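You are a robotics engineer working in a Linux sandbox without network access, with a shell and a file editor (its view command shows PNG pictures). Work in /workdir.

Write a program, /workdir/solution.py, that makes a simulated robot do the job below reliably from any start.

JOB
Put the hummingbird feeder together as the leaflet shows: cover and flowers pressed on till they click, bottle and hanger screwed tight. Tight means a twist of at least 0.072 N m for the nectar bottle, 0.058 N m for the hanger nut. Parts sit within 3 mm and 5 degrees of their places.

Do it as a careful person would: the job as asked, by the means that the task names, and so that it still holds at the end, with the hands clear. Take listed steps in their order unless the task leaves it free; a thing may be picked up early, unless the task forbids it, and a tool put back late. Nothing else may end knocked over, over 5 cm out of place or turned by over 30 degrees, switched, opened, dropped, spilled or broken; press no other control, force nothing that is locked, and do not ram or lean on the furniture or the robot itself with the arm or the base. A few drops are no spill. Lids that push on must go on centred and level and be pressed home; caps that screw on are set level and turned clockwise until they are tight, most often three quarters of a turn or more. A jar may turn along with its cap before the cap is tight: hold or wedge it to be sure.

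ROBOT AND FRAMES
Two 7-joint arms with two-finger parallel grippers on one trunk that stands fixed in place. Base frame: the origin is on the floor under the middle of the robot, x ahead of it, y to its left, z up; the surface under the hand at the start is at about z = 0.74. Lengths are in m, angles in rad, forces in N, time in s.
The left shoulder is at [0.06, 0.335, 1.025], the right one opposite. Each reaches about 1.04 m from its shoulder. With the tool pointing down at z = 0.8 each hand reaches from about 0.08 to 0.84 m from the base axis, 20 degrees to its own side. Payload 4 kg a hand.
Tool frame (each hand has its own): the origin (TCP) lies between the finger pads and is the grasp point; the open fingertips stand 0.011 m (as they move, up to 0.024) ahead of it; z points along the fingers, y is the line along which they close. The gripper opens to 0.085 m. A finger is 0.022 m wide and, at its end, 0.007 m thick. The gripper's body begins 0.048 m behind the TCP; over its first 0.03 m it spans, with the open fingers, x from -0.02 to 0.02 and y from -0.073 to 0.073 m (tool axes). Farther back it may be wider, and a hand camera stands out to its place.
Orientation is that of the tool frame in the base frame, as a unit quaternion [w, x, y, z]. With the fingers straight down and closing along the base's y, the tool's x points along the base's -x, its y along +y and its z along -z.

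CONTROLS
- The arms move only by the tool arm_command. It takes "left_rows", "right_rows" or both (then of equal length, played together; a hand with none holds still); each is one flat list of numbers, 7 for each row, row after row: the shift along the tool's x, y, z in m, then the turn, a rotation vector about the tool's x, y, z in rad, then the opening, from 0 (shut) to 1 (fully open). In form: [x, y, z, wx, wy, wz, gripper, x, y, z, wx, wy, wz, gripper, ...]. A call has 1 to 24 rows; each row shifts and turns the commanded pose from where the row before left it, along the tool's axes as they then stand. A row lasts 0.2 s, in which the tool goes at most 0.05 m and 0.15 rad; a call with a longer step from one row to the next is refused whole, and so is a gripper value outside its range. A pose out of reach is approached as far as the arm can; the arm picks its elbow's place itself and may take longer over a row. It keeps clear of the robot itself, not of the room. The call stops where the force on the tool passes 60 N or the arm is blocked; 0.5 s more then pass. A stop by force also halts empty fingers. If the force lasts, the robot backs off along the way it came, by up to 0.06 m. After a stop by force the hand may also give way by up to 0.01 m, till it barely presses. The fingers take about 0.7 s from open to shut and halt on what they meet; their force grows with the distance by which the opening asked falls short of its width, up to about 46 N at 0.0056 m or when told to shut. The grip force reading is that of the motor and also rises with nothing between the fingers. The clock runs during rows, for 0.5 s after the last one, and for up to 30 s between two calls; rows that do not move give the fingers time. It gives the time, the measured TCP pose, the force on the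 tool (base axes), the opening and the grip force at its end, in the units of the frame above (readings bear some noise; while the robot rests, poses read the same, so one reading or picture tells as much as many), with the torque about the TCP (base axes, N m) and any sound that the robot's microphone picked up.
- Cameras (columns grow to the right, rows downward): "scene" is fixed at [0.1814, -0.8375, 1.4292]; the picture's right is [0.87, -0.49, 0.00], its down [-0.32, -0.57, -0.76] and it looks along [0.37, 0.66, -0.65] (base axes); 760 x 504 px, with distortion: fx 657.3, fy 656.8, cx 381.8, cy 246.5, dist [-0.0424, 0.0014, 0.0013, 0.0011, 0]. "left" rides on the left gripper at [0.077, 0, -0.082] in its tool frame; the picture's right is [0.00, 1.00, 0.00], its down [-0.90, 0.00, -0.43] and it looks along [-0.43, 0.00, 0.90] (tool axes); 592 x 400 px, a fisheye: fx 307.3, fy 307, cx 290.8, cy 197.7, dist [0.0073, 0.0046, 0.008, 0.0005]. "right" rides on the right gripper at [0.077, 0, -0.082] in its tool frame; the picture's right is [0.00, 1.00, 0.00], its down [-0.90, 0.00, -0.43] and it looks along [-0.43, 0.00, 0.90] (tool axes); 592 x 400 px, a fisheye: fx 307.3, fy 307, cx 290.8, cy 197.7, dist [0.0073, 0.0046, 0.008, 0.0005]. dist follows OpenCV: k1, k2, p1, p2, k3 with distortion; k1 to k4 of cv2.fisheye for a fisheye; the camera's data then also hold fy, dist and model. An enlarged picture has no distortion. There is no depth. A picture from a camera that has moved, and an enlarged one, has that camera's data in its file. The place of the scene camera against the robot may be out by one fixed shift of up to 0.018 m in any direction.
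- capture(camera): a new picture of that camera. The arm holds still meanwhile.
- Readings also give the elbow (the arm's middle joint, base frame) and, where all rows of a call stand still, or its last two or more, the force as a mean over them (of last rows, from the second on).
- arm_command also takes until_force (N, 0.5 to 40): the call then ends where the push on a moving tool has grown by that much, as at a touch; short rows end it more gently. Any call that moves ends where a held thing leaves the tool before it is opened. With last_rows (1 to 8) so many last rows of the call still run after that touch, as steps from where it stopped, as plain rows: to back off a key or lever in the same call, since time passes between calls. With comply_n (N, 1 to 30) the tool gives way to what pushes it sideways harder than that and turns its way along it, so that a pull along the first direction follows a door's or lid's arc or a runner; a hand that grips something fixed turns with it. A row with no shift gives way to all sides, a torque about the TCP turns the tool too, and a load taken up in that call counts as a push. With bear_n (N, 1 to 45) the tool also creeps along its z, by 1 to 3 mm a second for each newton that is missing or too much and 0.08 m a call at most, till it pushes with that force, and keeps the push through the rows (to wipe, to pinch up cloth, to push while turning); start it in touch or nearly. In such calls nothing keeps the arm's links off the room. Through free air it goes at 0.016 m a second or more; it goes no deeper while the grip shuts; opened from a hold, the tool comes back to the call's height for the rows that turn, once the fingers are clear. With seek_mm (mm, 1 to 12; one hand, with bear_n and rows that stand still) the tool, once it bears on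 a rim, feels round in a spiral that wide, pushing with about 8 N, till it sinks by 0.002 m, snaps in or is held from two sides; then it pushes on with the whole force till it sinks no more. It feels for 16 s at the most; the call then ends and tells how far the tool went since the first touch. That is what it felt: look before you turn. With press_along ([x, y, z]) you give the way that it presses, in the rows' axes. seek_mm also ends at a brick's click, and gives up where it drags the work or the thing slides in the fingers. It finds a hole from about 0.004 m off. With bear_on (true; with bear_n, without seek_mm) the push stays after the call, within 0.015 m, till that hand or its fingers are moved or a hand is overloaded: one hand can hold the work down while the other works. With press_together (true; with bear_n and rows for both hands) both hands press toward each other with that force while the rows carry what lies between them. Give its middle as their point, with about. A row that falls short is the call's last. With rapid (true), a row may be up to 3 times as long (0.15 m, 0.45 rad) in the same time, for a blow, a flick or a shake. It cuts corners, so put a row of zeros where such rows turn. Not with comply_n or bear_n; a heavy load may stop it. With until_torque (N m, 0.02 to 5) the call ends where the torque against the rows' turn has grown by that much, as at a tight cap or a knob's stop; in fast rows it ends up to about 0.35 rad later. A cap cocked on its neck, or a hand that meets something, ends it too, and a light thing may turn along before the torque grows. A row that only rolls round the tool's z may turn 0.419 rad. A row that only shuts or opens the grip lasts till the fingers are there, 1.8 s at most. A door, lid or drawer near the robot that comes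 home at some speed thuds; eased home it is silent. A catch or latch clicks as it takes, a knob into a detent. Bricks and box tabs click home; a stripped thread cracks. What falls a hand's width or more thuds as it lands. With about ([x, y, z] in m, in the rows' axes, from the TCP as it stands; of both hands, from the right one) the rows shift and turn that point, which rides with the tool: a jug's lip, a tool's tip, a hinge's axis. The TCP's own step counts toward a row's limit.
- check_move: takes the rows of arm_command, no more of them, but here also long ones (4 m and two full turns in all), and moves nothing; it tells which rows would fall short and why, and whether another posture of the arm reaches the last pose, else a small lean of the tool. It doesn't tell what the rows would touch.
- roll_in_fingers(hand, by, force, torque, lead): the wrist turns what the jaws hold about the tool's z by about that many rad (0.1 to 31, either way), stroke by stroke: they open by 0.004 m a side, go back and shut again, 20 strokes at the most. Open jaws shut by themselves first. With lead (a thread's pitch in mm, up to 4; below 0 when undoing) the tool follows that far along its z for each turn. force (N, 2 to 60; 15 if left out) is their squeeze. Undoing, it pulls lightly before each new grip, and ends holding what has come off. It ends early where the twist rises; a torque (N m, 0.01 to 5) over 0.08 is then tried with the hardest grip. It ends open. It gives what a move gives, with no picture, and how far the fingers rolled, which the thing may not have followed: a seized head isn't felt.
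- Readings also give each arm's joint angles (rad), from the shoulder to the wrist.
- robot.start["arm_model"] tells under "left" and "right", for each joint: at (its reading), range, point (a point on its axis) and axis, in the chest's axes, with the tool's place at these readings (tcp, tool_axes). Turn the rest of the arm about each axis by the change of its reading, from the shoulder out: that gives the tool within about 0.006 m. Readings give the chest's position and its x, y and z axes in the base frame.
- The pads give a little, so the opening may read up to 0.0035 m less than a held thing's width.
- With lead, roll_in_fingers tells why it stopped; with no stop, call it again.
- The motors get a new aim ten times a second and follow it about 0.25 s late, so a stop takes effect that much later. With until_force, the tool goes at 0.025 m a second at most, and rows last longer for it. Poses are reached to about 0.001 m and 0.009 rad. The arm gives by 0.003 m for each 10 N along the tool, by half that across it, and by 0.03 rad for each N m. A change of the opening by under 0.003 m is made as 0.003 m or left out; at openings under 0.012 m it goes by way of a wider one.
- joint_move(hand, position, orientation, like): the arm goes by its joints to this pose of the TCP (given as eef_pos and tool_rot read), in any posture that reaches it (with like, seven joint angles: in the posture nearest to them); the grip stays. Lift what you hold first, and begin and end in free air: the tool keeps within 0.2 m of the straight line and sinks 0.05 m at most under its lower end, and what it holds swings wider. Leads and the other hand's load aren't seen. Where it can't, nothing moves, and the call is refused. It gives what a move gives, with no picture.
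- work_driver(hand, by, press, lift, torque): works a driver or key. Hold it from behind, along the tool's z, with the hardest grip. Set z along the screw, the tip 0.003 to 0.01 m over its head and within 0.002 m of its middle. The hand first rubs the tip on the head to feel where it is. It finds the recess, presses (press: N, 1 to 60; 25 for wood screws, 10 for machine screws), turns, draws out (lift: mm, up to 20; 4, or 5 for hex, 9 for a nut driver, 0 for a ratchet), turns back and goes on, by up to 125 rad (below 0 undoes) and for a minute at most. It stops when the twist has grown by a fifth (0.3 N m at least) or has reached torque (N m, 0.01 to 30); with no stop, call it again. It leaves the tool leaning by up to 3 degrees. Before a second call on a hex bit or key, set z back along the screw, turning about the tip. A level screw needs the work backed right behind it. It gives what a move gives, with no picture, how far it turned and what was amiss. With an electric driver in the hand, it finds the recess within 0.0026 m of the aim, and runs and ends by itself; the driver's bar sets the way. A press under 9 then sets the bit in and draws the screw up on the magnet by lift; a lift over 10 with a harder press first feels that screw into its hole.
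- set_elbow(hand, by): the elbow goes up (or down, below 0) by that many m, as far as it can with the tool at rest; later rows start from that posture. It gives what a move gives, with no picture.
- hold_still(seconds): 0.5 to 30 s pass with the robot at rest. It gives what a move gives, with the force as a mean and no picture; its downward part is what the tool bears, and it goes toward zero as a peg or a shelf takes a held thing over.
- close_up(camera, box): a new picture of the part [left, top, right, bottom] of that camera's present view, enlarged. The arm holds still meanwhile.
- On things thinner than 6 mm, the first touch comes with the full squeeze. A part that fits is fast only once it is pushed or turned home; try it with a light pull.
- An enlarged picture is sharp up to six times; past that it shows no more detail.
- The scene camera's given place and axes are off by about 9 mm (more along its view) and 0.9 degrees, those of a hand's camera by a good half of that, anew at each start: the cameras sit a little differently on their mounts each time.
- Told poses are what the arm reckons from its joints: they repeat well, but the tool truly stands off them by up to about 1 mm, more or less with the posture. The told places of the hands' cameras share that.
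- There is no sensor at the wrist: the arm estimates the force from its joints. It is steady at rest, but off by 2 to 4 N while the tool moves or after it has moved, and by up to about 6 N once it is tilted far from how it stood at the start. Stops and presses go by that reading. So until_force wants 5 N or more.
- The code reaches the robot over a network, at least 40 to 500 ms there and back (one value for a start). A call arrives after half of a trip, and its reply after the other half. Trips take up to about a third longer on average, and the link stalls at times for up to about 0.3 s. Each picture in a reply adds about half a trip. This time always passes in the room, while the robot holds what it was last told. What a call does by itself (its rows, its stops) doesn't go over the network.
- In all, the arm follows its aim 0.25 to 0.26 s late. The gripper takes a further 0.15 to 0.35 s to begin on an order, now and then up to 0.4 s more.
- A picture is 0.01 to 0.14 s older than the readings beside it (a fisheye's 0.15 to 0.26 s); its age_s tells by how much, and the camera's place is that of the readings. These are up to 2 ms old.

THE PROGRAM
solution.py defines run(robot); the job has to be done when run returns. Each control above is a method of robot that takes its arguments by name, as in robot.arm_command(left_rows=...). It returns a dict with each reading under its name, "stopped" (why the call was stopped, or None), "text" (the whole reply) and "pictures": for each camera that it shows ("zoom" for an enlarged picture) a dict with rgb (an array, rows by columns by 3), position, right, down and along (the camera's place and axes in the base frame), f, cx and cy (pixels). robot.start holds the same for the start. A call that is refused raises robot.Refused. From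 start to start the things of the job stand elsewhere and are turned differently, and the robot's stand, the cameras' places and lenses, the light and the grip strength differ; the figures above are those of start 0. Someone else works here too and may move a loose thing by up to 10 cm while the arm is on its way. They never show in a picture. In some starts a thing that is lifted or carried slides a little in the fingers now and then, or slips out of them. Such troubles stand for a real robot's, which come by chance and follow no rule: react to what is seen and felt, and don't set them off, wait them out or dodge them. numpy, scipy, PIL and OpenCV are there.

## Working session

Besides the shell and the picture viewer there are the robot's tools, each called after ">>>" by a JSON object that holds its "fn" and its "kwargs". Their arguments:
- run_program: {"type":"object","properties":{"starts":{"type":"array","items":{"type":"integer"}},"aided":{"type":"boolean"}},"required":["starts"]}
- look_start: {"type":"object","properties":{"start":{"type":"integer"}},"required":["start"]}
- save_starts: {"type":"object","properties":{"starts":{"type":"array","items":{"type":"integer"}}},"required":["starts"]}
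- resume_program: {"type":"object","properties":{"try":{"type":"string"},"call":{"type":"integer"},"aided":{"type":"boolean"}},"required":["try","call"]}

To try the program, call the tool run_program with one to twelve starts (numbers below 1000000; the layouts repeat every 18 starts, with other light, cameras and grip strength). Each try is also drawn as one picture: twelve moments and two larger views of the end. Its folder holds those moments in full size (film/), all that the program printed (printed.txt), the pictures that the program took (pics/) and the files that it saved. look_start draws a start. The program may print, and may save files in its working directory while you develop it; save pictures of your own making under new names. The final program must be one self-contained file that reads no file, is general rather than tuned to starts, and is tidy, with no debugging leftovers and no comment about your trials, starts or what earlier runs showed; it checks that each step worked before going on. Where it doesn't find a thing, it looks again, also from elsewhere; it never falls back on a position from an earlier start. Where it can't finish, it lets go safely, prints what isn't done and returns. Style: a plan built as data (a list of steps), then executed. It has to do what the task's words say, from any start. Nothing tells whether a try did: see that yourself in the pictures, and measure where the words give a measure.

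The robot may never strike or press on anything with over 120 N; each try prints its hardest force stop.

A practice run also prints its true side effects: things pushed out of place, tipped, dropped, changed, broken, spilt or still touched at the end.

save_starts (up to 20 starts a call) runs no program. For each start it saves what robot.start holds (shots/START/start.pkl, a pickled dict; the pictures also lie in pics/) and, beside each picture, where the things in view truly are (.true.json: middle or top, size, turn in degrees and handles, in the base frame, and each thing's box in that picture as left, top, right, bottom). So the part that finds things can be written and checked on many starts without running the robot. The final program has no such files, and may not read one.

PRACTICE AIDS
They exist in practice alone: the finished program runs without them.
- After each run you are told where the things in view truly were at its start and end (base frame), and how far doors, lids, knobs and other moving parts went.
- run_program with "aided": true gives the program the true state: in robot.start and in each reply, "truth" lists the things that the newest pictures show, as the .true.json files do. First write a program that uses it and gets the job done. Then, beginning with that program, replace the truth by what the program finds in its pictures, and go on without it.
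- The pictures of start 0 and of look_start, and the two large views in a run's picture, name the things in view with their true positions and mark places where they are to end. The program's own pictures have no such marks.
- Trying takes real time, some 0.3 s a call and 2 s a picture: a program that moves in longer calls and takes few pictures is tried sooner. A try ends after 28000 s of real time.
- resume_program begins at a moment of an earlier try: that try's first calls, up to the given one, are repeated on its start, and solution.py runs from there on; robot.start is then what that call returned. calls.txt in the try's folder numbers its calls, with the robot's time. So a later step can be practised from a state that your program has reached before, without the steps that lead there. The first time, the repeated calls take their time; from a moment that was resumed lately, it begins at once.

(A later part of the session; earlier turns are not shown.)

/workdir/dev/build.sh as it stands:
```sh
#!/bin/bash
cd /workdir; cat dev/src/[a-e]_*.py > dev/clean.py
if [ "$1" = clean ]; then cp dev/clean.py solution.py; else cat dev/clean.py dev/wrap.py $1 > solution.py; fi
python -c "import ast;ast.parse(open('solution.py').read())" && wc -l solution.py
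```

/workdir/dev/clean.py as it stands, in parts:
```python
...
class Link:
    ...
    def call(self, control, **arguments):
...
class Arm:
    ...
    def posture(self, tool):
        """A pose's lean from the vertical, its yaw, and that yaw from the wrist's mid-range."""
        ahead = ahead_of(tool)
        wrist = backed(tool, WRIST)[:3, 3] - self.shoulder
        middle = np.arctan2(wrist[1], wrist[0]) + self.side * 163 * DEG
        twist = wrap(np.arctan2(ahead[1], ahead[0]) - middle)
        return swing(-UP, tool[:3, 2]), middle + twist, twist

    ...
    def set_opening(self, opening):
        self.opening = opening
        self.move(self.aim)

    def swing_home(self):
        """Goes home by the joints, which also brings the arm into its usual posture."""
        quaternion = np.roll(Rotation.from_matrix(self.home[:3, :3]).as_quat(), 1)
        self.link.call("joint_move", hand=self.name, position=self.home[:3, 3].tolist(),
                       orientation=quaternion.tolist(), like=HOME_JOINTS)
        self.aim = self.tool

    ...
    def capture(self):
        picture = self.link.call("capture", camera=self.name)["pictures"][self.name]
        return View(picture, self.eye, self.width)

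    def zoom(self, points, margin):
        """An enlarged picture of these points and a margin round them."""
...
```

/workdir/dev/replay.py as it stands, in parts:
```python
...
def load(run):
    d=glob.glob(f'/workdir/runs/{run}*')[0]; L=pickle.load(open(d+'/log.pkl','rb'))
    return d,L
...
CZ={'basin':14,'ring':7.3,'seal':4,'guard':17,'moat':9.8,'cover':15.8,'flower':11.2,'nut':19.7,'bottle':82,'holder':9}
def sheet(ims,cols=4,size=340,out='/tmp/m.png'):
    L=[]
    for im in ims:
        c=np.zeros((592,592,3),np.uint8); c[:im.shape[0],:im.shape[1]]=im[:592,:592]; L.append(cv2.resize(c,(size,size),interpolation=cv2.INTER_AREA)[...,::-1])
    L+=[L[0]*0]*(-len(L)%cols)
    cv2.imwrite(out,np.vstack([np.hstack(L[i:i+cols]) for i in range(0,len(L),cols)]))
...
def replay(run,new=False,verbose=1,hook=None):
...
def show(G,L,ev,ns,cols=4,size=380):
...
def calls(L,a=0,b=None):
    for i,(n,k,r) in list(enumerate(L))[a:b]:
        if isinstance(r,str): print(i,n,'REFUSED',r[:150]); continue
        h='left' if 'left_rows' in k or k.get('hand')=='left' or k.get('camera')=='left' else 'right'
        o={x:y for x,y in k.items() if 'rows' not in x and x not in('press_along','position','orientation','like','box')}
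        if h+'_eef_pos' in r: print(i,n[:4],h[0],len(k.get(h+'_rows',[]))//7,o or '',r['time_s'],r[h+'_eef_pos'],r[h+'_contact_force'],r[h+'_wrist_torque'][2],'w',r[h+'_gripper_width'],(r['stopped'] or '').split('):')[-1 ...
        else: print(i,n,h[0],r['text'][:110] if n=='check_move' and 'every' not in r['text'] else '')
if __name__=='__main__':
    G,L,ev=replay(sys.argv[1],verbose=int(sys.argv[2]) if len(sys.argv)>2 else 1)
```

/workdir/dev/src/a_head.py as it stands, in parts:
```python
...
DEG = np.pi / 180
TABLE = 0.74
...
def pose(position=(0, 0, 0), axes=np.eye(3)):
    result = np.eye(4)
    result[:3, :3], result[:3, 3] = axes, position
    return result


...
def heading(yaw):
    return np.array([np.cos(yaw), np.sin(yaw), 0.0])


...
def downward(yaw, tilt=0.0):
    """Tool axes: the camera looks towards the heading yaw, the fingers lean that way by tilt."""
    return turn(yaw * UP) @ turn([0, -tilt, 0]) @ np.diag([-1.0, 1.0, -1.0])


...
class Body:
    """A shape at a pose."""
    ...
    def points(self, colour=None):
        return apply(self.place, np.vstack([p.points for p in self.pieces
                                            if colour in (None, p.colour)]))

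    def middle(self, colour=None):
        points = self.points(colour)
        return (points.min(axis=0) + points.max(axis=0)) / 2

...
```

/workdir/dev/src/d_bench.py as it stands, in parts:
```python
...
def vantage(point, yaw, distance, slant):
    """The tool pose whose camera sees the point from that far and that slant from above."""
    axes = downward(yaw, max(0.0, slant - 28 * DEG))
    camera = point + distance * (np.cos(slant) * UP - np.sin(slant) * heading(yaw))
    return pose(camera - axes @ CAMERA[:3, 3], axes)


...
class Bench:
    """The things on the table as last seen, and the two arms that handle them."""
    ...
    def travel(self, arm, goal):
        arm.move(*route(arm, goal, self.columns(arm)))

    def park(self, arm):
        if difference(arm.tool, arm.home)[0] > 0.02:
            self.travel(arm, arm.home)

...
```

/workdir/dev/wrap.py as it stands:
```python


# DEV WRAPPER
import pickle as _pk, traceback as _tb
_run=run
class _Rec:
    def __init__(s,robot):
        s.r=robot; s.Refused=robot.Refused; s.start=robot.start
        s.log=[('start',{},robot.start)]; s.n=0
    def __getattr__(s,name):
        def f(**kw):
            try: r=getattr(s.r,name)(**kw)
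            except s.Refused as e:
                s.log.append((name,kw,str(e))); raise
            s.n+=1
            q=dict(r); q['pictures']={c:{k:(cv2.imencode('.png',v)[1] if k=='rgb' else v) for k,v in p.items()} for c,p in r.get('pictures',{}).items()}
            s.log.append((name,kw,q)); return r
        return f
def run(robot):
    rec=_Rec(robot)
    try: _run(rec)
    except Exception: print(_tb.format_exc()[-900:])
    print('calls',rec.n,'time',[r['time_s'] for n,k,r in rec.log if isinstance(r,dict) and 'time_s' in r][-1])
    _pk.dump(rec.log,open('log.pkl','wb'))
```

```bash
cd /workdir; cat dev/src/d_bench.py
```

```text
# ------------------------------------------------------------------------------ the bench

YAWS = np.arange(24) * 15 * DEG

# Places from which the left hand surveys the table, as x, y, yaw and tilt; the right hand
# takes their mirror images. Those after the first two serve when a part is still missing.
LOOK_OUTS = [(0.64, 0.27, 5, 18), (0.46, 0.30, 5, 0), (0.50, 0.16, 75, 0), (0.60, 0.36, 150, 0),
             (0.42, 0.10, 170, 0), (0.68, 0.12, 10, 15)]

# A way to do something: the arm travels to the stage and goes on through the poses.
Option = namedtuple("Option", "cost arm stage poses detail", defaults=[(), None])


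def vantage(point, yaw, distance, slant):
    """The tool pose whose camera sees the point from that far and that slant from above."""
    axes = downward(yaw, max(0.0, slant - 28 * DEG))
    camera = point + distance * (np.cos(slant) * UP - np.sin(slant) * heading(yaw))
    return pose(camera - axes @ CAMERA[:3, 3], axes)


def holding(load, yaw, foot, up=None):
    """The tool pose that stands the load upright (or with its direction up) at that point."""
    axes = downward(yaw)
    axes = turn(swing(axes @ (load.axis if up is None else up), UP)) @ axes
    return pose(foot - axes @ load.position, axes)


def grasps(part, grip):
    """The tool poses for a grip on a part, each with a cost for being askew."""
    sideways = grip.floor is None
    if sideways:
        slants = range(60, 121, 6) if part.kind == "bottle" else range(78, 121, 6)
    elif part.kind == "flower" and part.tilt > 10 * DEG:
        slants = range(-180, 180, 9)
    else:
        slants = range(-24, 25, 6)
    spins = {"nut": (90, 270) if sideways else (0, 180),
             "ring": [30 + 60 * k + d for k in range(6) for d in (-12, 0, 12)]}
    for spin, slant in itertools.product(spins.get(part.kind, range(0, 360, 15)), slants):
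        frame = part.place @ pose(axes=turn(spin * DEG * UP))
        axes = frame[:3, :3] @ turn([0, slant * DEG, 0]) @ downward(0)
        tilt, askew = angle(axes[:, 2], -UP), abs(slant - 90 * sideways) * DEG
        if tilt > 56 * DEG or abs(axes[2, 1]) > 0.3:
            continue
        past = grip.past
        if not sideways and askew < 25 * DEG:
            past = min(past, (grip.height - grip.floor - 11 * np.sin(askew)) / np.cos(askew))
        for rim in {grip.rim, -grip.rim}:
            point = apply(frame, np.array([0, rim, grip.height]) * MM)
            tool = backed(pose(point, axes), fingertip(grip.width * MM) - past * MM)
            yield 2 * askew + 0.5 * tilt + 2 * abs(axes[2, 1]), tool


class Bench:
    """The things on the table as last seen, and the two arms that handle them."""

    def __init__(self, robot):
        self.link = Link(robot)
        self.arms = [Arm(self.link, name) for name in ("left", "right")]
        self.things = []

    def other(self, arm):
        return self.arms[arm is self.arms[0]]

    def all_of(self, kind):
        return [body for body in self.things if body.kind == kind]

    def replace(self, old, new):
        self.things[self.things.index(old)] = new
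        return new

    def columns(self, arm=None, without=()):
        """What stands in the way of an arm."""
        bodies = [body for body in self.things if body not in without]
        if arm and self.other(arm).load:
            bodies.append(Body("hand", self.other(arm).tool, hand_shape(self.other(arm).width)))
        return np.vstack([np.zeros((0, 4))] + [body.columns() for body in bodies])

    # Getting about

    def travel(self, arm, goal):
        arm.move(*route(arm, goal, self.columns(arm)))

    def park(self, arm):
        if difference(arm.tool, arm.home)[0] > 0.02:
            self.travel(arm, arm.home)

    def approach(self, options, points, without=(), room=0.008, opening=None):
        """Takes the best option that leaves the points room and is in reach, up to its stage."""
        obstacles = {arm: self.columns(arm, without) for arm in self.arms}
        ranked = []
        for option in options:
            arm, poses = option.arm, [option.stage, *option.poses]
            strain = max(map(arm.strain, poses))
            if strain >= 1:
                continue
            clouds = [apply(tool, points) for tool in poses]
            gap = min(clearance(cloud, obstacles[arm]) for cloud in clouds)
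            if gap > room / 8 and min(cloud[:, 2].min() for cloud in clouds) > TABLE - MM / 2:
                effort = (0.3 * difference(arm.aim, option.stage)[0]
                          + 0.06 * abs(arm.posture(arm.aim)[1] - arm.posture(option.stage)[1]))
                ranked.append((option.cost + strain + 2 * ramp(gap, room, 0) + effort, option))
        refused = []
        for _, option in sorted(ranked, key=lambda entry: entry[0]):
            arm, stage = option.arm, option.stage
            if len(refused) > 15 or any(arm is other and difference(stage, tool)[1] < 12 * DEG
                                        for other, tool in refused):
                continue
            path = route(arm, stage, self.columns(arm), opening)
            if arm.can_reach([*path[::-1 - len(path) // 14][::-1], *option.poses]):
                if not self.other(arm).load:
                    self.park(self.other(arm))
                arm.opening = opening or arm.opening
                arm.move(*path)
                return option
            refused.append((arm, stage))
        raise Setback("no free way within reach")

    # Looking

    def survey(self, wanted):
        """Finds the wanted things anew. Gives each with the picture that it was found in."""
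        sightings = {}
        for number, (x, y, yaw, tilt) in enumerate(LOOK_OUTS):
            for arm in self.arms:
                if number < 2 or wanted - Counter(body.kind for body in self.things):
                    if number >= 2:
                        self.park(self.other(arm))
                    arm.opening = FULL_OPENING
                    self.travel(arm, pose((x, y * arm.side, 1.06),
                                          downward(yaw * arm.side * DEG, tilt * DEG)))
                    sightings.update(self.scan(arm, wanted))
        return sightings

    def scan(self, arm, wanted):
        """Looks closely at each patch of colour that no known thing accounts for."""
        chart = TableMap(arm.capture())
        leaflet = chart.leaflet()
        self.things += [leaflet] if leaflet else []
        cut = cv2.dilate(chart.hidden.astype(np.uint8), np.ones((3, 3))) > 0
        for colour in dict.fromkeys(COLOURS.values()):
            tried = chart.hidden | chart.covered(self.all_of("leaflet"), 4)
            while True:
                missing = wanted - Counter(body.kind for body in self.things)
                kinds = [kind for kind in missing if COLOURS[kind] == colour]
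                known = [body for body in self.things if body.kind != "leaflet"
                         and (colour, body.kind) != ("white", "flower")]
                patches = chart.patches(colour, tried | chart.covered(known, 3))
                if not (kinds and patches):
                    break
                found = None if (patches[0] & cut).any() else self.examine(arm, patches[0], kinds)
                if found:
                    self.things.append(found[0])
                    yield found
                else:
                    tried = tried | patches[0]

    def examine(self, arm, patch, kinds):
        """Which of these parts makes a patch of colour, and the picture that shows it."""
        spot = GRID[patch].mean(axis=0)
        size = norm(GRID[patch] - spot, axis=1).max()
        if size > 3 * max(Body(kind, np.eye(4)).radius for kind in kinds):
            return None
        view = arm.zoom(GRID[patch], 0.1 if "bottle" in kinds and size < 0.06 else 0.03)
        guesses = [guess for kind in kinds for guess in resting(kind, spot)]
        body = recognise(view, guesses, max(0.03, 0.6 * size))
        if body is None or any(norm(body.middle() - twin.middle()) < 0.015
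                               for twin in self.all_of(body.kind)):
            return None
        return body, view

    def calibrate(self, arm, target):
        """Finds how the camera sits on its mount from pictures of a thing from all round."""
        target = target.at(pose([*target.position[:2], TABLE]))
        views = []
        _, yaw, off_middle = arm.posture(pose(target.position, downward(0)))
        for twist, distance, slant in ((-120, 0.3, 45), (-40, 0.2, 15), (40, 0.32, 3),
                                       (120, 0.21, 28)):
            options = [
                Option(abs(aside) / 40 + more * 4 + abs(steeper) / 20, arm, vantage(
                    target.middle(), yaw - off_middle + (twist + aside) * arm.side * DEG,
                    distance + more, (slant + steeper) * DEG))
                for aside in (-20, 0, 20) for more in (0, 0.06) for steeper in (-15, 0, 15)]
            self.approach(options, arm.points(), room=0.04)
            views.append(arm.zoom(target.points(), 0.015))
        match = align(views, target, (8, 8, 1, 0.1, 0.1, 0.01), reaches=(12, 5, 2.5, 1.2, 0.8),
                      mount_slack=(5, 5, 5, 0.6, 0.6, 0.6))
        if not trusted(match, 0.7):
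            arm.eye.mount = np.eye(4)
            raise Setback(f"the {arm.name} camera's pictures do not agree")
        arm.eye.calibrated = True

    def locate(self, arm, part):
        """Measures a part from just over it."""
        view = arm.zoom(part.points(), 0.02)
        if self.other(arm).load:
            match = align([view], part, (4, 4, 0.3, 2, 2, 4))
            seen = match.body if trusted(match, 0.4) else None
        else:
            seen = recognise(view, resting(part.kind, part.middle(COLOURS[part.kind])), 0.02)
        if seen is None:
            raise Setback(f"the {part.kind} is no longer where it was")
        return self.replace(part, seen)

    # Handling

    def reach_for(self, part, grip, arms):
        options = [Option(cost, arm, backed(tool, 0.06), [backed(tool, 0.025), tool])
                   for cost, tool in grasps(part, grip) for arm in arms]
        hand = hand_shape(grip.opening * MM, grip.width * MM)
        return self.approach(options, np.vstack([piece.points for piece in hand]), [part],
                             opening=grip.opening * MM)

    def pick(self, part, arms):
        """Closes a hand on the part, by its side if it is a lying bottle or nut."""
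        arm = self.reach_for(part, grip_for(part), arms).arm
        part = self.locate(arm, part)
        grip = grip_for(part)
        grasp = self.reach_for(part, grip, [arm]).poses[-1]
        arm.move(grasp, until_force=10)
        if difference(arm.tool, grasp)[0] > 2.5 * MM:
            raise Setback(f"the fingers met something on their way to the {part.kind}")
        arm.set_opening(grip.shut * MM)
        if abs(arm.width / MM - grip.width) > min(3.2, 0.7 * grip.width):
            raise Setback(f"the fingers missed the {part.kind}")
        self.things.remove(part)
        arm.load, arm.grip = part.at(inv(arm.tool) @ part.place), grip
        return arm

    def draw_out(self, arm):
        """Slides the load out from under anything that overhangs it."""
        points, columns = arm.held.points() + 3 * MM * UP, self.columns(arm)
        if clearance(points, columns[columns[:, 3] > points[:, 2].max()]) < 1.5 * MM:
            shift = max(map(heading, YAWS), key=lambda way: clearance(points + 0.02 * way, columns))
            if clearance(points + 0.02 * shift, columns) > 1.5 * MM:
                raised = shifted(arm.aim, 3 * MM * UP)
                arm.move(raised, shifted(raised, 0.02 * shift), pace=0.005)

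    def release(self, arm, distance=0.05):
        """Opens the fingers and draws them back. Gives the part as it was held last."""
        part, arm.load = arm.held, None
        arm.set_opening(arm.grip.opening * MM)
        arm.move(backed(arm.aim, distance))
        return part

    def open_spots(self, without=()):
        """Spots well inside the area that the things span, with the room round each."""
        cells = GRID[::5, ::5].reshape(-1, 3) * [1, 1, 0] + TABLE * UP
        columns = self.columns(without=without)
        area = cv2.convexHull(self.columns()[:, :2].astype(np.float32))
        return [(cell, gaps(cell[None], columns)[0].min()) for cell in cells
                if cv2.pointPolygonTest(area, tuple(cell[:2]), True) > 0.045]

    def put_down(self, arm, places=None):
        """Sets the load on the table, as nearly upright as the hand can."""
        load = arm.load
        slant = angle(load.axis, -UP)
        tilt = min(RESTS.get(load.kind, (0,)),
                   key=lambda rest: rest + 999 * (abs(slant - rest * DEG) > 55 * DEG)) * DEG
        up = turn(swing(load.axis, -UP) * tilt / max(slant, 1e-9)) @ load.axis
        if places is None:
            here, size = arm.held.middle(), norm(load.points() - load.middle(), axis=1).max()
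            spots_near = sorted((norm(cell - here) + max(0, size + 0.05 - room) * 3, *cell)
                                for cell, room in self.open_spots() if room > size + 0.012)
            places = [np.array(entry[1:]) for entry in spots_near[:120:8]]
        options = []
        for (rank, place), yaw in itertools.product(enumerate(places), YAWS):
            tool = holding(load, yaw, place, up)
            set_down = load.at(tool @ load.place)
            shift = [*(place - set_down.middle())[:2], TABLE - set_down.points()[:, 2].min()]
            tool = shifted(tool, shift)
            options.append(Option(rank / 20, arm, shifted(tool, 0.025 * UP),
                                  [tool, backed(tool, 0.05)]))
        final = self.approach(options, arm.points(arm.grip.opening * MM), room=0.02).poses[0]
        arm.move(shifted(final, -8 * MM * UP), until_force=5, pace=0.004)
        self.things.append(self.release(arm))
        return self.things[-1]

    def hand_over(self, giver, feeder):
        """Holds the load upright over free table for the other hand to take from above."""
        taker, load = self.other(giver), giver.load
        top = TOP_GRIPS[load.kind].height * MM + 0.08
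        options = []
        for x, y, height in itertools.product(np.arange(0.38, 0.64, 0.06), np.arange(-0.2, 0.3, 0.1),
                                              (0.87, 0.92, 1.0)):
            foot = np.array([x, y * giver.side, height - giver.grip.height * MM])
            waiting = pose(foot + top * UP, downward(taker.side * 163 * DEG))
            if norm((foot - feeder.position)[:2]) > 0.17 and taker.strain(waiting) < 0.7:
                for yaw in giver.side * np.arange(90, 151, 15) * DEG:
                    tool = holding(load, yaw, foot)
                    options.append(Option(6 * height + taker.strain(waiting), giver, tool,
                                          [backed(tool, 0.1)]))
        self.approach(options, giver.points(FULL_OPENING), room=0.04)
        self.things.append(giver.held)
        self.pick(self.things[-1], [taker])
        self.release(giver, 0.1)
        self.park(giver)
        return taker


def grip_for(part):
    lying = part.tilt > 45 * DEG and part.kind in SIDE_GRIPS
    return (SIDE_GRIPS if lying else TOP_GRIPS)[part.kind]
```

```bash
cd /workdir; cat dev/src/e_job.py
```

```text
# -------------------------------------------------------------------------------- the job

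class Job:
    """Works through the plan. The basin grows into the feeder as parts are joined to it."""

    def __init__(self, robot):
        self.bench = Bench(robot)
        self.steps = list(PLAN)
        self.filled = []

    @property
    def feeder(self):
        if not self.bench.all_of("basin"):
            raise Setback("the basin is not to be seen")
        return self.bench.all_of("basin")[0]

    def work(self):
        setbacks, surveyed = 0, False
        while self.steps and setbacks < ATTEMPTS:
            step = self.steps[0]
            try:
                if not surveyed:
                    self.take_stock()
                    surveyed = True
                (self.site if step.action == "site" else self.fit)(step)
                self.steps.pop(0)
                setbacks = 0
            except Setback as setback:
                print(f"{step.kind}: {setback}")
                setbacks, surveyed = setbacks + 1, False

    def clear_hands(self):
        """Sets down what the hands hold and takes them home."""
        bench = self.bench
        for arm in sorted(bench.arms, key=lambda arm: -arm.tool[2, 3]):
            if arm.load:
                bench.put_down(arm)
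            elif arm.opening < arm.width + MM:
                arm.set_opening(min(arm.width + 0.012, FULL_OPENING))
            bench.park(arm)

    def take_stock(self):
        """Finds all that is still needed; the first time, the cameras are calibrated as well."""
        bench = self.bench
        if bench.things:
            self.clear_hands()
        for arm in bench.arms:
            arm.swing_home()
        wanted = Counter([step.kind for step in self.steps] + ["holder"]) | Counter(["basin"])
        built = [body for body in bench.all_of("basin") if len(body.pieces) > len(SHAPES["basin"])]
        bench.things = bench.all_of("leaflet")[-4:] + built
        if built:
            self.find_feeder()
        sightings = bench.survey(wanted)
        for arm in bench.arms:
            if not arm.eye.calibrated:
                bench.calibrate(arm, self.feeder)
                for body, view in sightings.items():
                    if view.eye is arm.eye:
                        bench.replace(body, recognise(view, resting(
                            body.kind, body.middle(COLOURS[body.kind])), 0.015) or body)

    def find_feeder(self):
        """Looks for the partly built feeder from high over the place where it stood."""
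        bench, feeder = self.bench, self.feeder
        for arm in bench.arms:
            arm.opening = FULL_OPENING
            bench.approach([Option(0, arm, vantage(feeder.position, yaw, 0.4, slant * DEG))
                            for yaw in YAWS for slant in (10, 20)], arm.points())
            view, seen = arm.zoom(feeder.points(), 0.11), feeder
            for reach in (0.11, 0.02):
                guesses = [seen.at(seen.place @ pose(axes=turn(yaw * UP)))
                           for yaw in np.arange(0, 360, 6) * DEG]
                seen = best_overlaps(view, guesses, reach)[0][1]
            match = settle(view, seen)
            if trusted(match, 0.45):
                return bench.replace(feeder, match.body)
        raise Setback("the feeder is not to be seen")

    def site(self, step):
        """Shifts the basin if the ring has no room round it or a hand cannot work over it."""
        bench, basin = self.bench, self.feeder
        rings = bench.all_of("ring")
        ring_columns = np.vstack([[[9, 9, 0, 0]]] + [ring.columns() for ring in rings])

        def suits(spot, room, margin):
            return (room > 0.092 + margin and gaps(spot[None], ring_columns)[0].min() > 0.07 + margin
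                    and all(norm((spot - arm.shoulder)[:2]) < 0.655 - margin
                            and -arm.side * spot[1] < 0.16 for arm in bench.arms))

        others = bench.columns(without=[basin, *rings])
        if not suits(basin.position, gaps(basin.position[None], others)[0].min(), 0):
            places = [spot for spot, room in bench.open_spots([basin, *rings])
                      if suits(spot, room, 0.004)]
            if not places:
                raise Setback("there is no room for the feeder")
            places.sort(key=lambda spot: norm(spot - basin.position))
            arm = bench.pick(basin, bench.arms)
            bench.locate(arm, bench.put_down(arm, places[:6]))

    def fit(self, step):
        bench = self.bench
        arm = self.fetch(step.kind)
        seat = self.insert(arm, step)
        if step.action == "snap":
            self.snap(arm, step)
        elif step.action == "screw":
            self.screw(arm, step)
        self.inspect(arm, bench.release(arm), seat, step)

    def fetch(self, kind):
        """Gives the arm that holds such a part from above."""
        bench = self.bench
        for _ in range(4):
            parts = bench.all_of(kind)
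            if not parts:
                raise Setback(f"no {kind} is to be seen")
            part = min(parts, key=lambda body: norm(body.position - self.feeder.position))
            arm = bench.pick(part, bench.arms)
            bench.draw_out(arm)
            if arm.grip.floor is None:
                return bench.hand_over(arm, self.feeder)
            if angle(arm.load.axis, -UP) < 26 * DEG:
                return arm
            bench.put_down(arm)
        raise Setback(f"the {kind} will not stand up")

    def seat_point(self, seat, height):
        point = apply(self.feeder.place, np.array([*seat, 0]) * MM)
        return np.array([*point[:2], TABLE + height * MM])

    @staticmethod
    def height(arm):
        """The height of the load's foot over the table, in mm."""
        return (arm.held.position[2] - TABLE) / MM

    def insert(self, arm, step):
        """Lowers the load onto its seat till it touches. Gives the seat."""
        bench = self.bench
        seats = [(0, 0)]
        if step.kind == "flower":
            seats = [tuple(hole) for hole in HOLES if tuple(hole) not in self.filled]
        aside = 0.0 if step.kind == "ring" else arm.load.radius + 0.016
        lowest = step.clear + 3 if step.action == "drop" else step.seat
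        options = []
        for seat, yaw in itertools.product(seats, YAWS):
            stage = holding(arm.load, yaw, self.seat_point(seat, step.clear + 25))
            turns = (0, np.pi / 2, np.pi) if step.action == "screw" else (0,)
            poses = [holding(arm.load, yaw - by, self.seat_point(seat, lowest)) for by in turns]
            options.append(Option(0, arm, shifted(stage, aside * heading(yaw)),
                                  poses + [backed(poses[-1], 0.05)], (seat, yaw)))
        hand = hand_shape(arm.grip.opening * MM, arm.grip.width * MM)
        choice = bench.approach(options, np.vstack([piece.points for piece in hand]), room=0.004)
        seat, yaw = choice.detail
        for feel in (False, True):
            self.measure(arm, step)
            over = self.seat_point(seat, step.clear + 5)
            arm.move(holding(arm.load, yaw, over + 0.02 * UP), holding(arm.load, yaw, over), pace=0.02)
            for _ in range(2):
                error = (over - arm.held.position) * [1, 1, 0]
                if norm(error) > 0.3 * MM:
                    arm.move(shifted(arm.aim, error))
            arm.move(shifted(arm.aim, (step.seat - step.clear - 10) * MM * UP), until_force=6,
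                     pace=0.005)
            if feel and self.height(arm) > step.entered:
                arm.press(12, seek_mm=4)
            if self.height(arm) < step.entered:
                return seat
            arm.move(shifted(arm.aim, (choice.stage - arm.aim)[2, 3] * UP), choice.stage)
        raise Setback(f"the {step.kind} does not go in")

    def measure(self, arm, step):
        """Measures the load in the fingers and the feeder under it in one picture."""
        held, feeder = arm.held, self.feeder
        guide = Body("guide", feeder.place, [p for p in feeder.pieces if p.tag in step.guide])
        view = arm.zoom(np.vstack([held.points(), guide.points()]), 0.01)
        if not arm.grip.shut:
            pivot = backed(view.tool, arm.grip.past * MM - fingertip(arm.width))
            match = align([view], held, (4, 1, 0.1, 1, 3, 8), pivot)
            if not trusted(match, 0.45):
                raise Setback(f"the {step.kind} has shifted in the fingers")
            held = match.body
            arm.load = held.at(inv(view.tool) @ held.place)
        view.screens.append(held)
        match = align([view], feeder, (5, 5, 0.1, 0.02, 0.02, 3), feeder.place, step.guide,
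                      (8, 4, 2, 1, 0.8))
        if not trusted(match, 0.5):
            raise Setback("the feeder is no longer where it was")
        self.bench.replace(feeder, match.body)

    def snap(self, arm, step):
        """Presses harder and harder till the part clicks."""
        link = self.bench.link
        clicks = link.clicks
        for force in (14, 24, 34, 45):
            arm.press(force)
            if link.clicks > clicks:
                break
        arm.press(1)

    def screw(self, arm, step):
        """Turns by half turns till the part is down, goes no deeper and takes the torque."""
        push, stalls = 10, 0
        for _ in range(12):
            before, start = self.height(arm), arm.aim
            axis = arm.held.position
            stroke = [turned_about(axis, -by * UP) @ start for by in np.linspace(0, np.pi, 24)[1:]]
            arm.move(*stroke, bear_n=push)
            stalled = before - self.height(arm) < 0.35
            home = self.height(arm) < step.seat + 3
            twist = arm.mean_twist() if stalled and home else 0
            arm.press(1)
            load, arm.load = arm.load, None
            arm.set_opening(arm.grip.opening * MM)
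            if stalled and home:
                twist -= arm.mean_twist()
                if twist > 1.5 * step.twist:
                    arm.load = load
                    return
                push += 4
            stalls += stalled and not home
            if stalls > 2:
                break
            start = arm.aim
            arm.move(*[turned_about(axis, by * UP) @ start for by in np.linspace(0, np.pi, 24)[1:]])
            arm.set_opening(0)
            arm.load = load
        raise Setback(f"the {step.kind} does not screw down")

    def inspect(self, arm, part, seat, step):
        """Checks that the part sits in its place and joins it to the feeder."""
        axes = turn(swing(part.axis, UP)) @ part.place[:3, :3]
        seated = part.at(pose(self.seat_point(seat, step.seat), axes))
        view = arm.zoom(seated.points(), 0.01)
        match = align([view], seated, (3, 3, 0.1, 0.1, 0.1, 5))
        if not trusted(match, 0.4) or norm(match.body.position - seated.position) > 3.5 * MM:
            raise Setback(f"the {step.kind} is not in its place")
        self.bench.replace(self.feeder, self.feeder.joined(seated.at(pose(
            seated.position, match.body.place[:3, :3]))))
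        if step.kind == "flower":
            self.filled.append(seat)


def run(robot):
    job = Job(robot)
    job.work()
    try:
        job.clear_hands()
    except Setback as setback:
        print(f"while clearing the hands: {setback}")
    if job.steps:
        print("Not done:", ", ".join(step.kind for step in job.steps))
    else:
        print("The feeder is together.")
```

```bash
cd /workdir; cat > /tmp/r.py <<'E'
exec(open('/workdir/dev/replay.py').read().split("if __name__")[0])
for s in ('019_start0','019_start2'):
    G,L,ev=replay(s,verbose=1)
    print('mounts')
    ns=[e['n'] for e in ev if e['who']=='locate']
    print(ns)
E
python /tmp/r.py; nproc; free -g
```

```text
47 calibrate basin [ 0.565 -0.094  0.742] tilt 0.0 moved [1.6 4.1 2.1] fit 1371/303 err [ 0.2 -0.6  2.1] tilt 0
63 calibrate basin [ 0.567 -0.092  0.738] tilt 0.0 moved [ 2.9  5.6 -1.7] fit 1620/64 err [ 1.5  0.9 -1.7] tilt 0
66 locate basin [ 0.567 -0.093  0.74 ] tilt 0.0 moved [ 0.1  0.9 -0.3] fit 310/52 err [ 1.6 -0.4 -0.3] tilt 0
76 locate basin [ 0.559 -0.079  0.74 ] tilt 0.0 moved [ 0.3  1.6 -0.1] fit 221/137 err [ 1.5  0.2 -0.1] tilt 0
80 locate ring [0.594 0.154 0.74 ] tilt 0.0 moved [-0.2 -1.1  0.1] fit 1061/738 err [ 2.1 -0.1  0.4] tilt 0
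>>> [80] ring: the ring is no longer where it was
122 locate ring [0.594 0.153 0.74 ] tilt 0.0 moved [ 0.3 -0.7  0.2] fit 996/794 err [ 2.2 -1.3  0.5] tilt 0
>>> [122] ring: the ring is no longer where it was
log ends
mounts
[66, 76, 80, 122]
93 calibrate basin [ 0.541 -0.007  0.741] tilt 0.1 moved [ 5.6 -1.8  0.5] fit 1661/22 err [ 0.1 -1.7  0.5] tilt 0
106 calibrate basin [ 0.542 -0.005  0.741] tilt 0.1 moved [6.4 0.1 0.8] fit 1617/60 err [0.8 0.2 0.8] tilt 0
110 locate ring [0.579 0.224 0.74 ] tilt 0.0 moved [-0.7  0.9  0. ] fit 1432/406 err [-0.1 -1.   0.3] tilt 0
117 measure ring [ 0.536 -0.004  0.792] tilt 0.2 moved [-0.  -0.8  0.4] fit 1009/652 err [ 1.3 -0.3 -0.7] tilt 0
117 measure basin [ 0.545 -0.005  0.735] tilt 0.0 moved [9.5 0.  0. ] fit 247/113 err [ 3.9  0.1 -5.2] tilt 0
124 inspect ring [ 0.544 -0.003  0.746] tilt 0.0 moved [-1.3  1.6 -0. ] fit 1000/755 err [-0.4  0.7  0.3] tilt 0
128 locate cover [ 0.61  -0.181  0.74 ] tilt 0.0 moved [0.2 0.5 0.2] fit 306/234 err [ 1.3 -0.3 -0. ] tilt 0
>>> [128] cover: the cover is no longer where it was
222 locate cover [ 0.611 -0.181  0.74 ] tilt 0.0 moved [-0.4  0.8  0.2] fit 234/308 err [ 2.2 -0.  -0. ] tilt 0
>>> [222] cover: the cover is no longer where it was
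log ends
mounts
[110, 128, 222]
2
               total        used        free      shared  buff/cache   available
Mem:               3           0           3           0           0           3
Swap:              0           0           0
```

```bash
cd /workdir; cat > /tmp/r.py <<'E'
exec(open('/workdir/dev/replay.py').read().split("if __name__")[0])
G,L,ev=replay('019_start2',verbose=0)
show(G,L,ev,[110,117,124,128,222],cols=3,size=500)
import shutil; shutil.copy('/tmp/m.png','/tmp/m2.png')
G,L,ev=replay('019_start0',verbose=0)
show(G,L,ev,[66,76,80,122],cols=2,size=590)
E
python /tmp/r.py
```

```text
>>> [128] cover: the cover is no longer where it was
>>> [222] cover: the cover is no longer where it was
log ends
>>> [80] ring: the ring is no longer where it was
>>> [122] ring: the ring is no longer where it was
log ends
```

View /tmp/m.png

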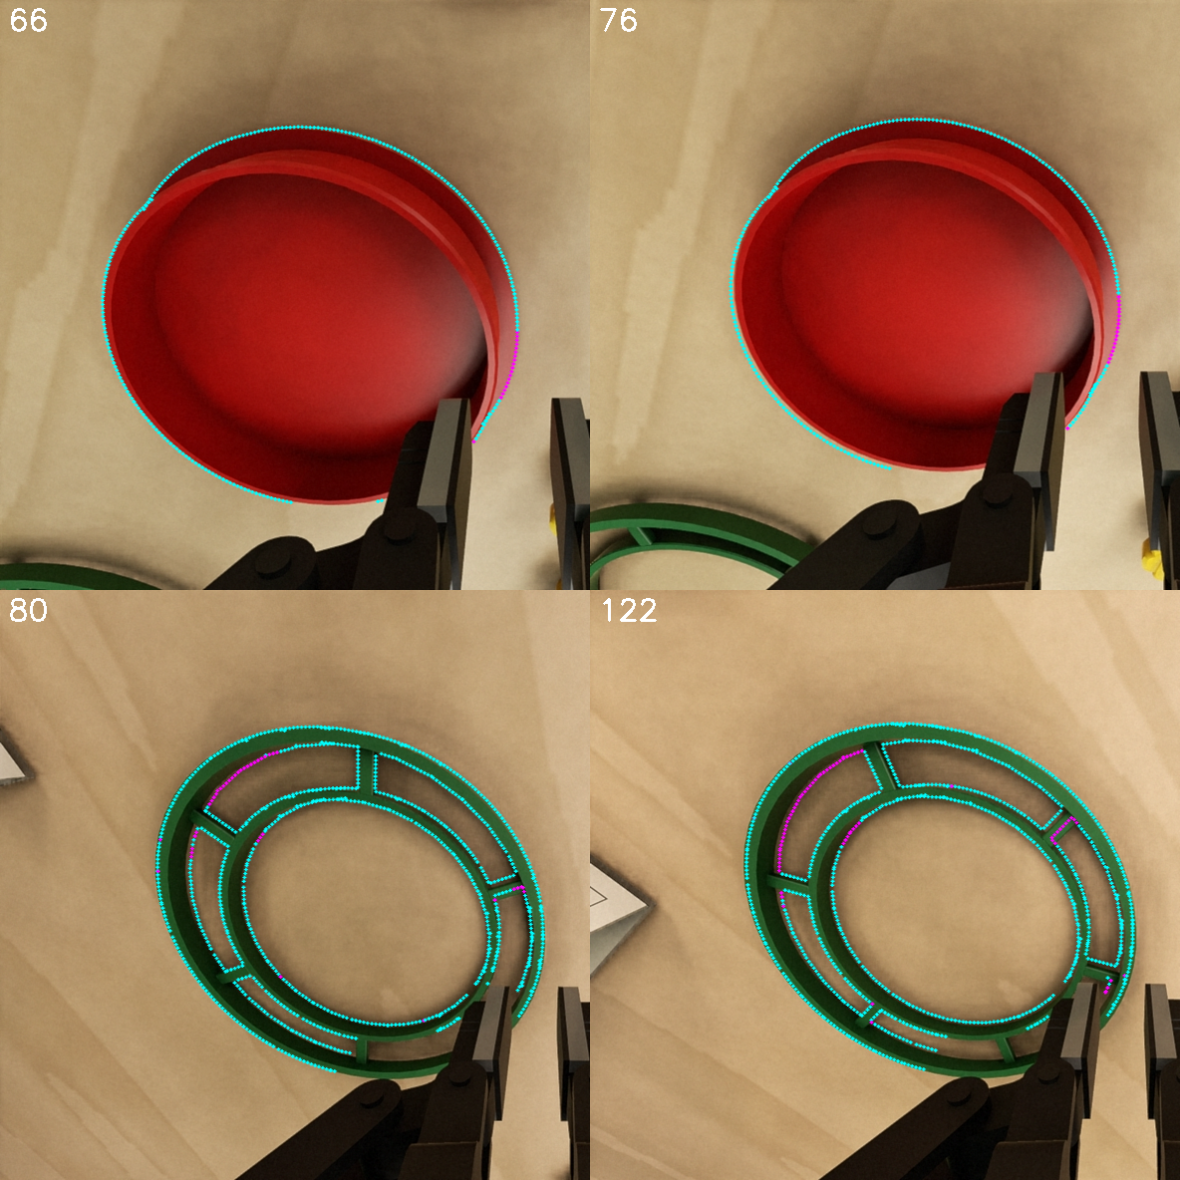

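View /tmp/m2.png

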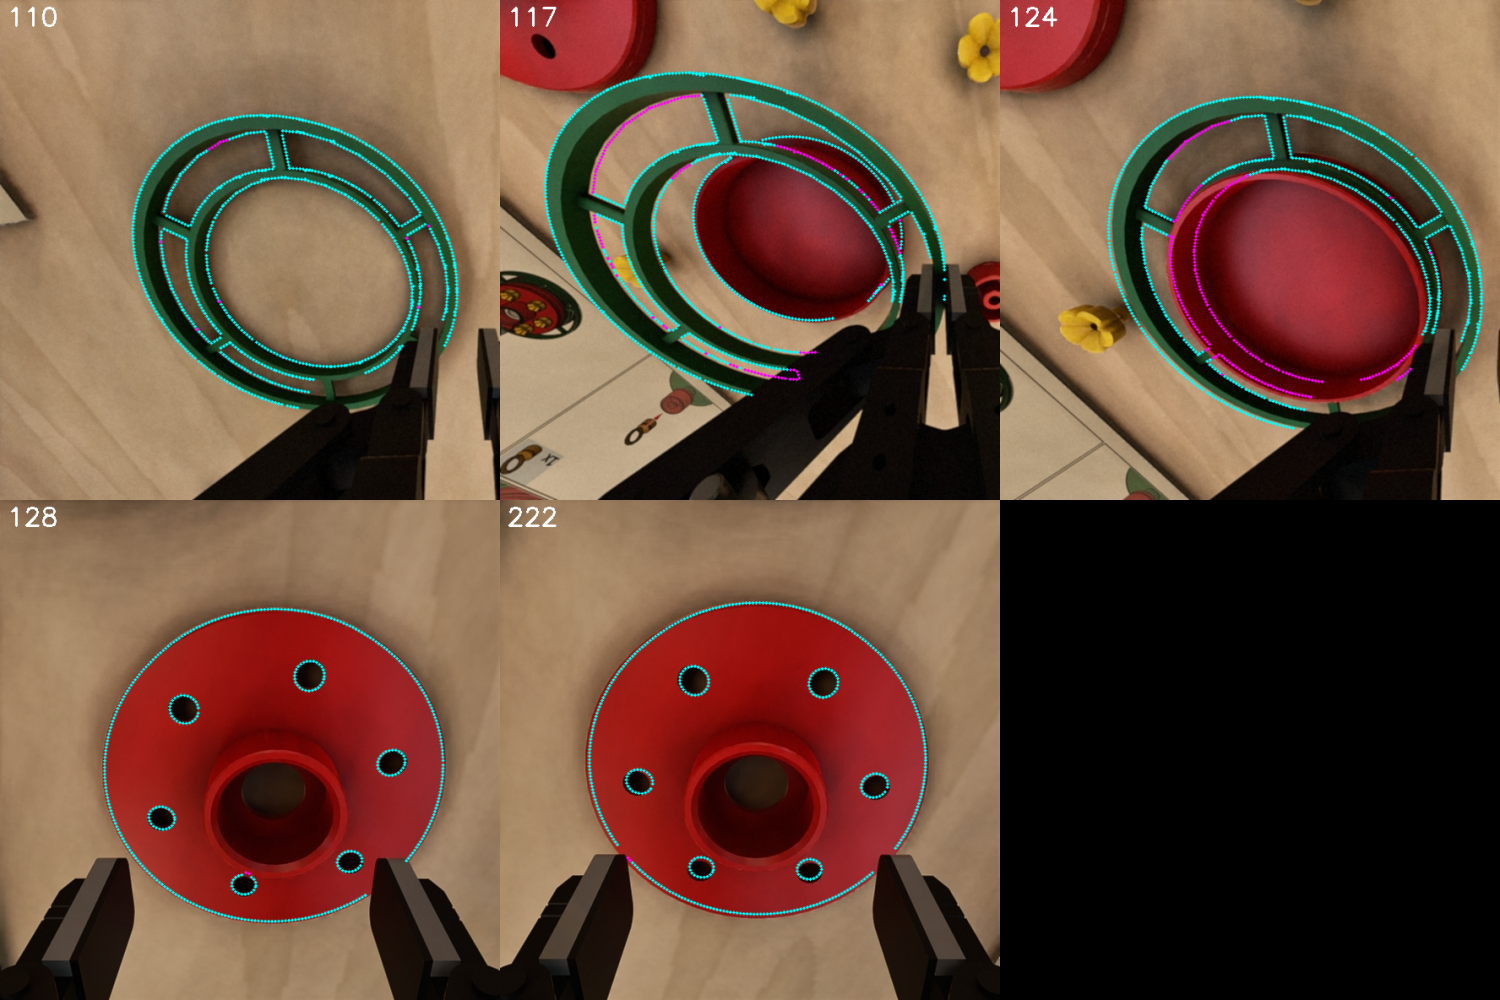

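```bash
cd /workdir; cat > /tmp/r.py <<'E'
exec(open('/workdir/dev/replay.py').read().split("if __name__")[0])
d,L=load('019_start2')
print(L[110][2].keys()); p=L[110][2]['pictures']['zoom']; print({k:v for k,v in p.items() if k!='rgb'})
print(L[110][2]['text'][:600])
print(L[110][2]['truth'][:3])
calls(L,78,130)
for n in (109,110): print(n, L[n][2].get('left_eef_pos'), L[n][2].get('left_tool_rot'), L[n][2].get('time_s'))
E
python /tmp/r.py; cat dev/shapefit.py | head -60
```

```text
dict_keys(['stopped', 'text', '1.17 times; it has an f, cx and cy of its own', 'truth', 'pictures'])
{'position': array([0.4842, 0.1594, 0.9099]), 'right': array([-0.9937,  0.112 ,  0.0049]), 'down': array([0.1033, 0.8982, 0.4271]), 'along': array([ 0.0433,  0.425 , -0.9042]), 'f': 360.7, 'cx': 535.6, 'cy': 354.9, 'age_s': 0.226}
1.17 times; it has an f, cx and cy of its own
[{'name': 'feeder basin', 'centre': [0.541, -0.005, 0.754], 'size': [0.132, 0.132, 0.028], 'yaw': -94.0, 'tilt': 0, 'foot_top_z': [0.74, 0.768]}, {'name': 'perch ring', 'centre': [0.579, 0.225, 0.747], 'size': [0.174, 0.171, 0.015], 'yaw': 174.0, 'tilt': 0, 'foot_top_z': [0.74, 0.755]}, {'name': 'bottle seal', 'centre': [0.346, -0.025, 0.744], 'size': [0.038, 0.038, 0.008], 'yaw': 4.0, 'tilt': 0, 'foot_top_z': [0.74, 0.748]}]
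78 close_up r 
79 close_up r 
80 close_up r 
81 check_move l 
82 arm_ r 12  34.2 [0.3803, -0.4606, 1.0595] [0.5, 1.0, 0.1] -0.06 w 0.0852  
83 arm_ l 10  36.8 [0.4209, -0.0201, 0.9102] [1.8, 0.4, -0.6] 0.1 w 0.0852  
84 close_up l 
85 check_move l 
86 arm_ l 14  40.3 [0.537, 0.0209, 0.8662] [0.9, -0.2, 1.6] 0.03 w 0.0852  
87 close_up l 
88 check_move l 
89 arm_ l 11  43.3 [0.4766, 0.0087, 0.9926] [2.0, -1.3, -0.7] 0.09 w 0.0852  
90 close_up l 
91 check_move l 
92 arm_ l 11  46.4 [0.5431, 0.0149, 0.858] [2.1, 0.2, 0.0] 0.16 w 0.0852  
93 close_up l 
94 check_move r 
95 arm_ l 21  52.7 [0.3807, 0.4603, 1.0605] [1.8, -0.8, -1.3] 0.19 w 0.0852  
96 arm_ r 14  56.8 [0.4207, 0.0102, 0.9113] [1.7, -0.8, -1.1] -0.02 w 0.0852  
97 close_up r 
98 check_move r 
99 arm_ r 14  61.1 [0.5346, -0.0284, 0.866] [0.8, 0.2, -1.0] 0.02 w 0.0852  
100 close_up r 
101 check_move r 
102 arm_ r 12  64.4 [0.476, -0.0163, 0.9925] [1.0, 0.2, -0.7] -0.05 w 0.0852  
103 close_up r 
104 check_move r 
105 arm_ r 11  67.4 [0.5438, -0.0249, 0.8587] [1.7, -1.1, 0.0] 0.02 w 0.0852  
106 close_up r 
107 check_move l 
108 arm_ r 21  73.4 [0.381, -0.4595, 1.0616] [1.5, 0.0, 0.4] 0.07 w 0.0852  
109 arm_ l 10  76.9 [0.4928, 0.2353, 0.8286] [2.2, 2.8, -0.2] 0.17 w 0.016  
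110 close_up l 
111 check_move l 
112 arm_ l 2  78.4 [0.495, 0.2332, 0.8283] [2.1, 0.7, -0.7] 0.01 w 0.016  
113 arm_ l 2 {'until_force': 10} 81.4 [0.4946, 0.2332, 0.7694] [2.4, 0.6, -1.0] 0.25 w 0.016  
114 arm_ l 1  82.7 [0.4948, 0.2333, 0.7694] [2.3, 0.6, -1.1] 0.26 w 0.0056  
115 check_move l 
116 arm_ l 8  85.0 [0.4537, 0.018, 0.8216] [1.2, -0.7, -0.7] 0.21 w 0.0056  
117 close_up l 
118 arm_ l 3  86.3 [0.4625, 0.0174, 0.8018] [2.6, -0.4, -0.2] 0.22 w 0.0056  
119 arm_ l 1  87.2 [0.4626, 0.0172, 0.8025] [2.3, -0.7, -0.6] 0.12 w 0.0056  
120 arm_ l 1  87.9 [0.4618, 0.0187, 0.8025] [1.5, 0.4, -0.4] 0.17 w 0.0056  
121 arm_ l 7 {'until_force': 6} 90.1 [0.4619, 0.0184, 0.7751] [1.6, 1.1, 0.0] 0.1 w 0.0056  the force on the tool changed by as muc 
122 arm_ l 1  91.2 [0.4618, 0.0184, 0.775] [1.4, 0.9, -0.3] 0.09 w 0.016  
123 arm_ l 2  92.2 [0.4617, 0.0188, 0.8251] [2.0, 0.0, -1.4] 0.18 w 0.016  
124 close_up l 
125 check_move r 
126 arm_ l 14  97.0 [0.3799, 0.4586, 1.0611] [2.3, -0.4, 0.4] 0.09 w 0.016  
127 arm_ r 12  100.7 [0.6027, -0.1803, 0.8293] [-0.4, -0.7, -0.8] 0.15 w 0.0632  
128 close_up r 
129 arm_ l 1  102.7 [0.38, 0.4597, 1.0611] [2.2, -0.6, 0.5] 0.08 w 0.0281  
109 [0.4928, 0.2353, 0.8286] [-0.003, -0.666, 0.746, 0.001] 76.9
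110 None None None
exec(open('/workdir/dev/off.py').read())
from scipy.optimize import least_squares
def sd(hull,q):
    "signed distance (outside positive) of points to a convex polygon, by half planes"
    e=np.roll(hull,-1,0)-hull; L=norm(e,axis=1); k=L>1e-6; n=(e[k]/L[k,None])[:,::-1]*[1,-1]
    return ((q[:,None]-hull[k][None])*n[None]).sum(2).max(1)
def shapefit(views,make,p0,place,slack,sig=3,tags=None,its=(2.5,1.5,1,0.8),places=None):
    p0=np.array(p0,float); n=len(p0); sig=np.ones(n)*sig; u=np.array([MM]*3+[DEG]*3)
    places=places or [place]*len(views); x=np.concatenate([p0,np.zeros(6*len(views))]); pivs=[pose(Body('x',pl,make(p0)).middle()) for pl in places]; slack=np.tile(slack,len(views))
    def body(x,k): y=x[n+6*k:n+6*k+6]; return Body('x',pivs[k]@pose(y[:3]*MM,turn(y[3:]*DEG))@inv(pivs[k])@places[k],make(x[:n]))
    for reach in its:
        S=[]
        for k,v in enumerate(views):
            b=body(x,k); pts,nr,col=outline(v,b,tags); px=v.project(pts); sc=v.pixels_per_metre(b.middle())
            off,seen=find_edges(v,px,nr,col,max(3,reach*MM*sc)); S.append((v,(px+off[:,None]*nr)[seen],col[seen],sc))
        def res(x):
            out=[]
            for k,(v,q,col,sc) in enumerate(S):
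                b=body(x,k)
                H=[(p.colour,cv2.convexHull(v.project(apply(b.place,p.points)).astype(np.float32))[:,0].astype(float),v.project(apply(b.place,p.points))) for p in b.pieces]
                for c in sorted(set(col)):
                    qq=q[col==c]
                    D=np.min([sd(full[cv2.convexHull(full.astype(np.float32),returnPoints=False)[:,0]],qq) for cc,h,full in H if cc==c],0)
                    out.append(D/sc/MM)
            r=np.concatenate(out); r=np.sign(r)*0.25*np.sqrt(np.log1p((r/0.25)**2)); return np.concatenate([r,(x[:n]-p0)/sig*0.5,x[n:]/np.array(slack)*0.5])
        r=least_squares(res,x,x_scale='jac',jac=lambda x:np.stack([(res(x+0.02*e)-res(x-0.02*e))/0.04 for e in np.eye(len(x))],1),max_nfev=12); x=r.x
    print('params',np.round(x[:n],2).tolist(),'med',round(np.median(abs(r.fun)),3),[desc(body(x,k)) for k in range(len(views))])
    return [body(x,k) for k in range(len(views))]
P=pickle.load(open('/workdir/runs/004_start0/pics.pkl','rb'))
S0=pickle.load(open('/workdir/shots/0/start.pkl','rb'))
eyes={h:mk_eye(S0['pictures'][h]) for h in('left','right')}
eyes['left'].mount=np.load('/tmp/ML.npy'); eyes['right'].mount=np.load('/tmp/MR.npy')
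for e in eyes.values(): e.calibrated=True
V=[View(p[2],eyes[p[1]],0.085) for p in P]
```

```bash
cd /workdir; cat > /tmp/exp.py <<'E'

def _run(robot):
    bench=Bench(robot)
    T={t['name']:t for t in robot.start['truth']}
    c=np.array([*T['feeder basin']['centre'][:2],TABLE])
    target=Body('basin',pose(c))
    bench.things=[target]
    for arm in bench.arms: arm.swing_home()
    for arm in bench.arms:
        _, yaw, off_middle = arm.posture(pose(target.position, downward(0)))
        first=True
        for twist, distance, slant, side in ((-120, 0.3, 45,0), (-40, 0.2, 15,0), (40, 0.32, 3,0),(120, 0.21, 28,0),(-100,0.2,25,0.1),(-100,0.2,25,-0.1),(80,0.2,25,0.1),(80,0.2,25,-0.1),(-10,0.19,35,0.08),(-10,0.19,35,-0.08)):
            y=yaw - off_middle + twist * arm.side * DEG
            goal=vantage(target.middle()+side*heading(y+np.pi/2), y, distance, slant * DEG)
            try:
                bench.travel(arm,goal)
                if first or twist==120:
                    arm.zoom(target.points(),0.015)
                    first=False
                arm.link.call('hold_still',seconds=1.0)
                arm.zoom(target.points(),0.015)
            except Setback as e: print(e)
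        arm.capture()
        arm.set_opening(0.04); arm.link.call('hold_still',seconds=1.0); arm.capture()
        arm.set_opening(0.085)
        bench.park(arm)
E
dev/build.sh /tmp/exp.py
```

```text
1480 solution.py
```

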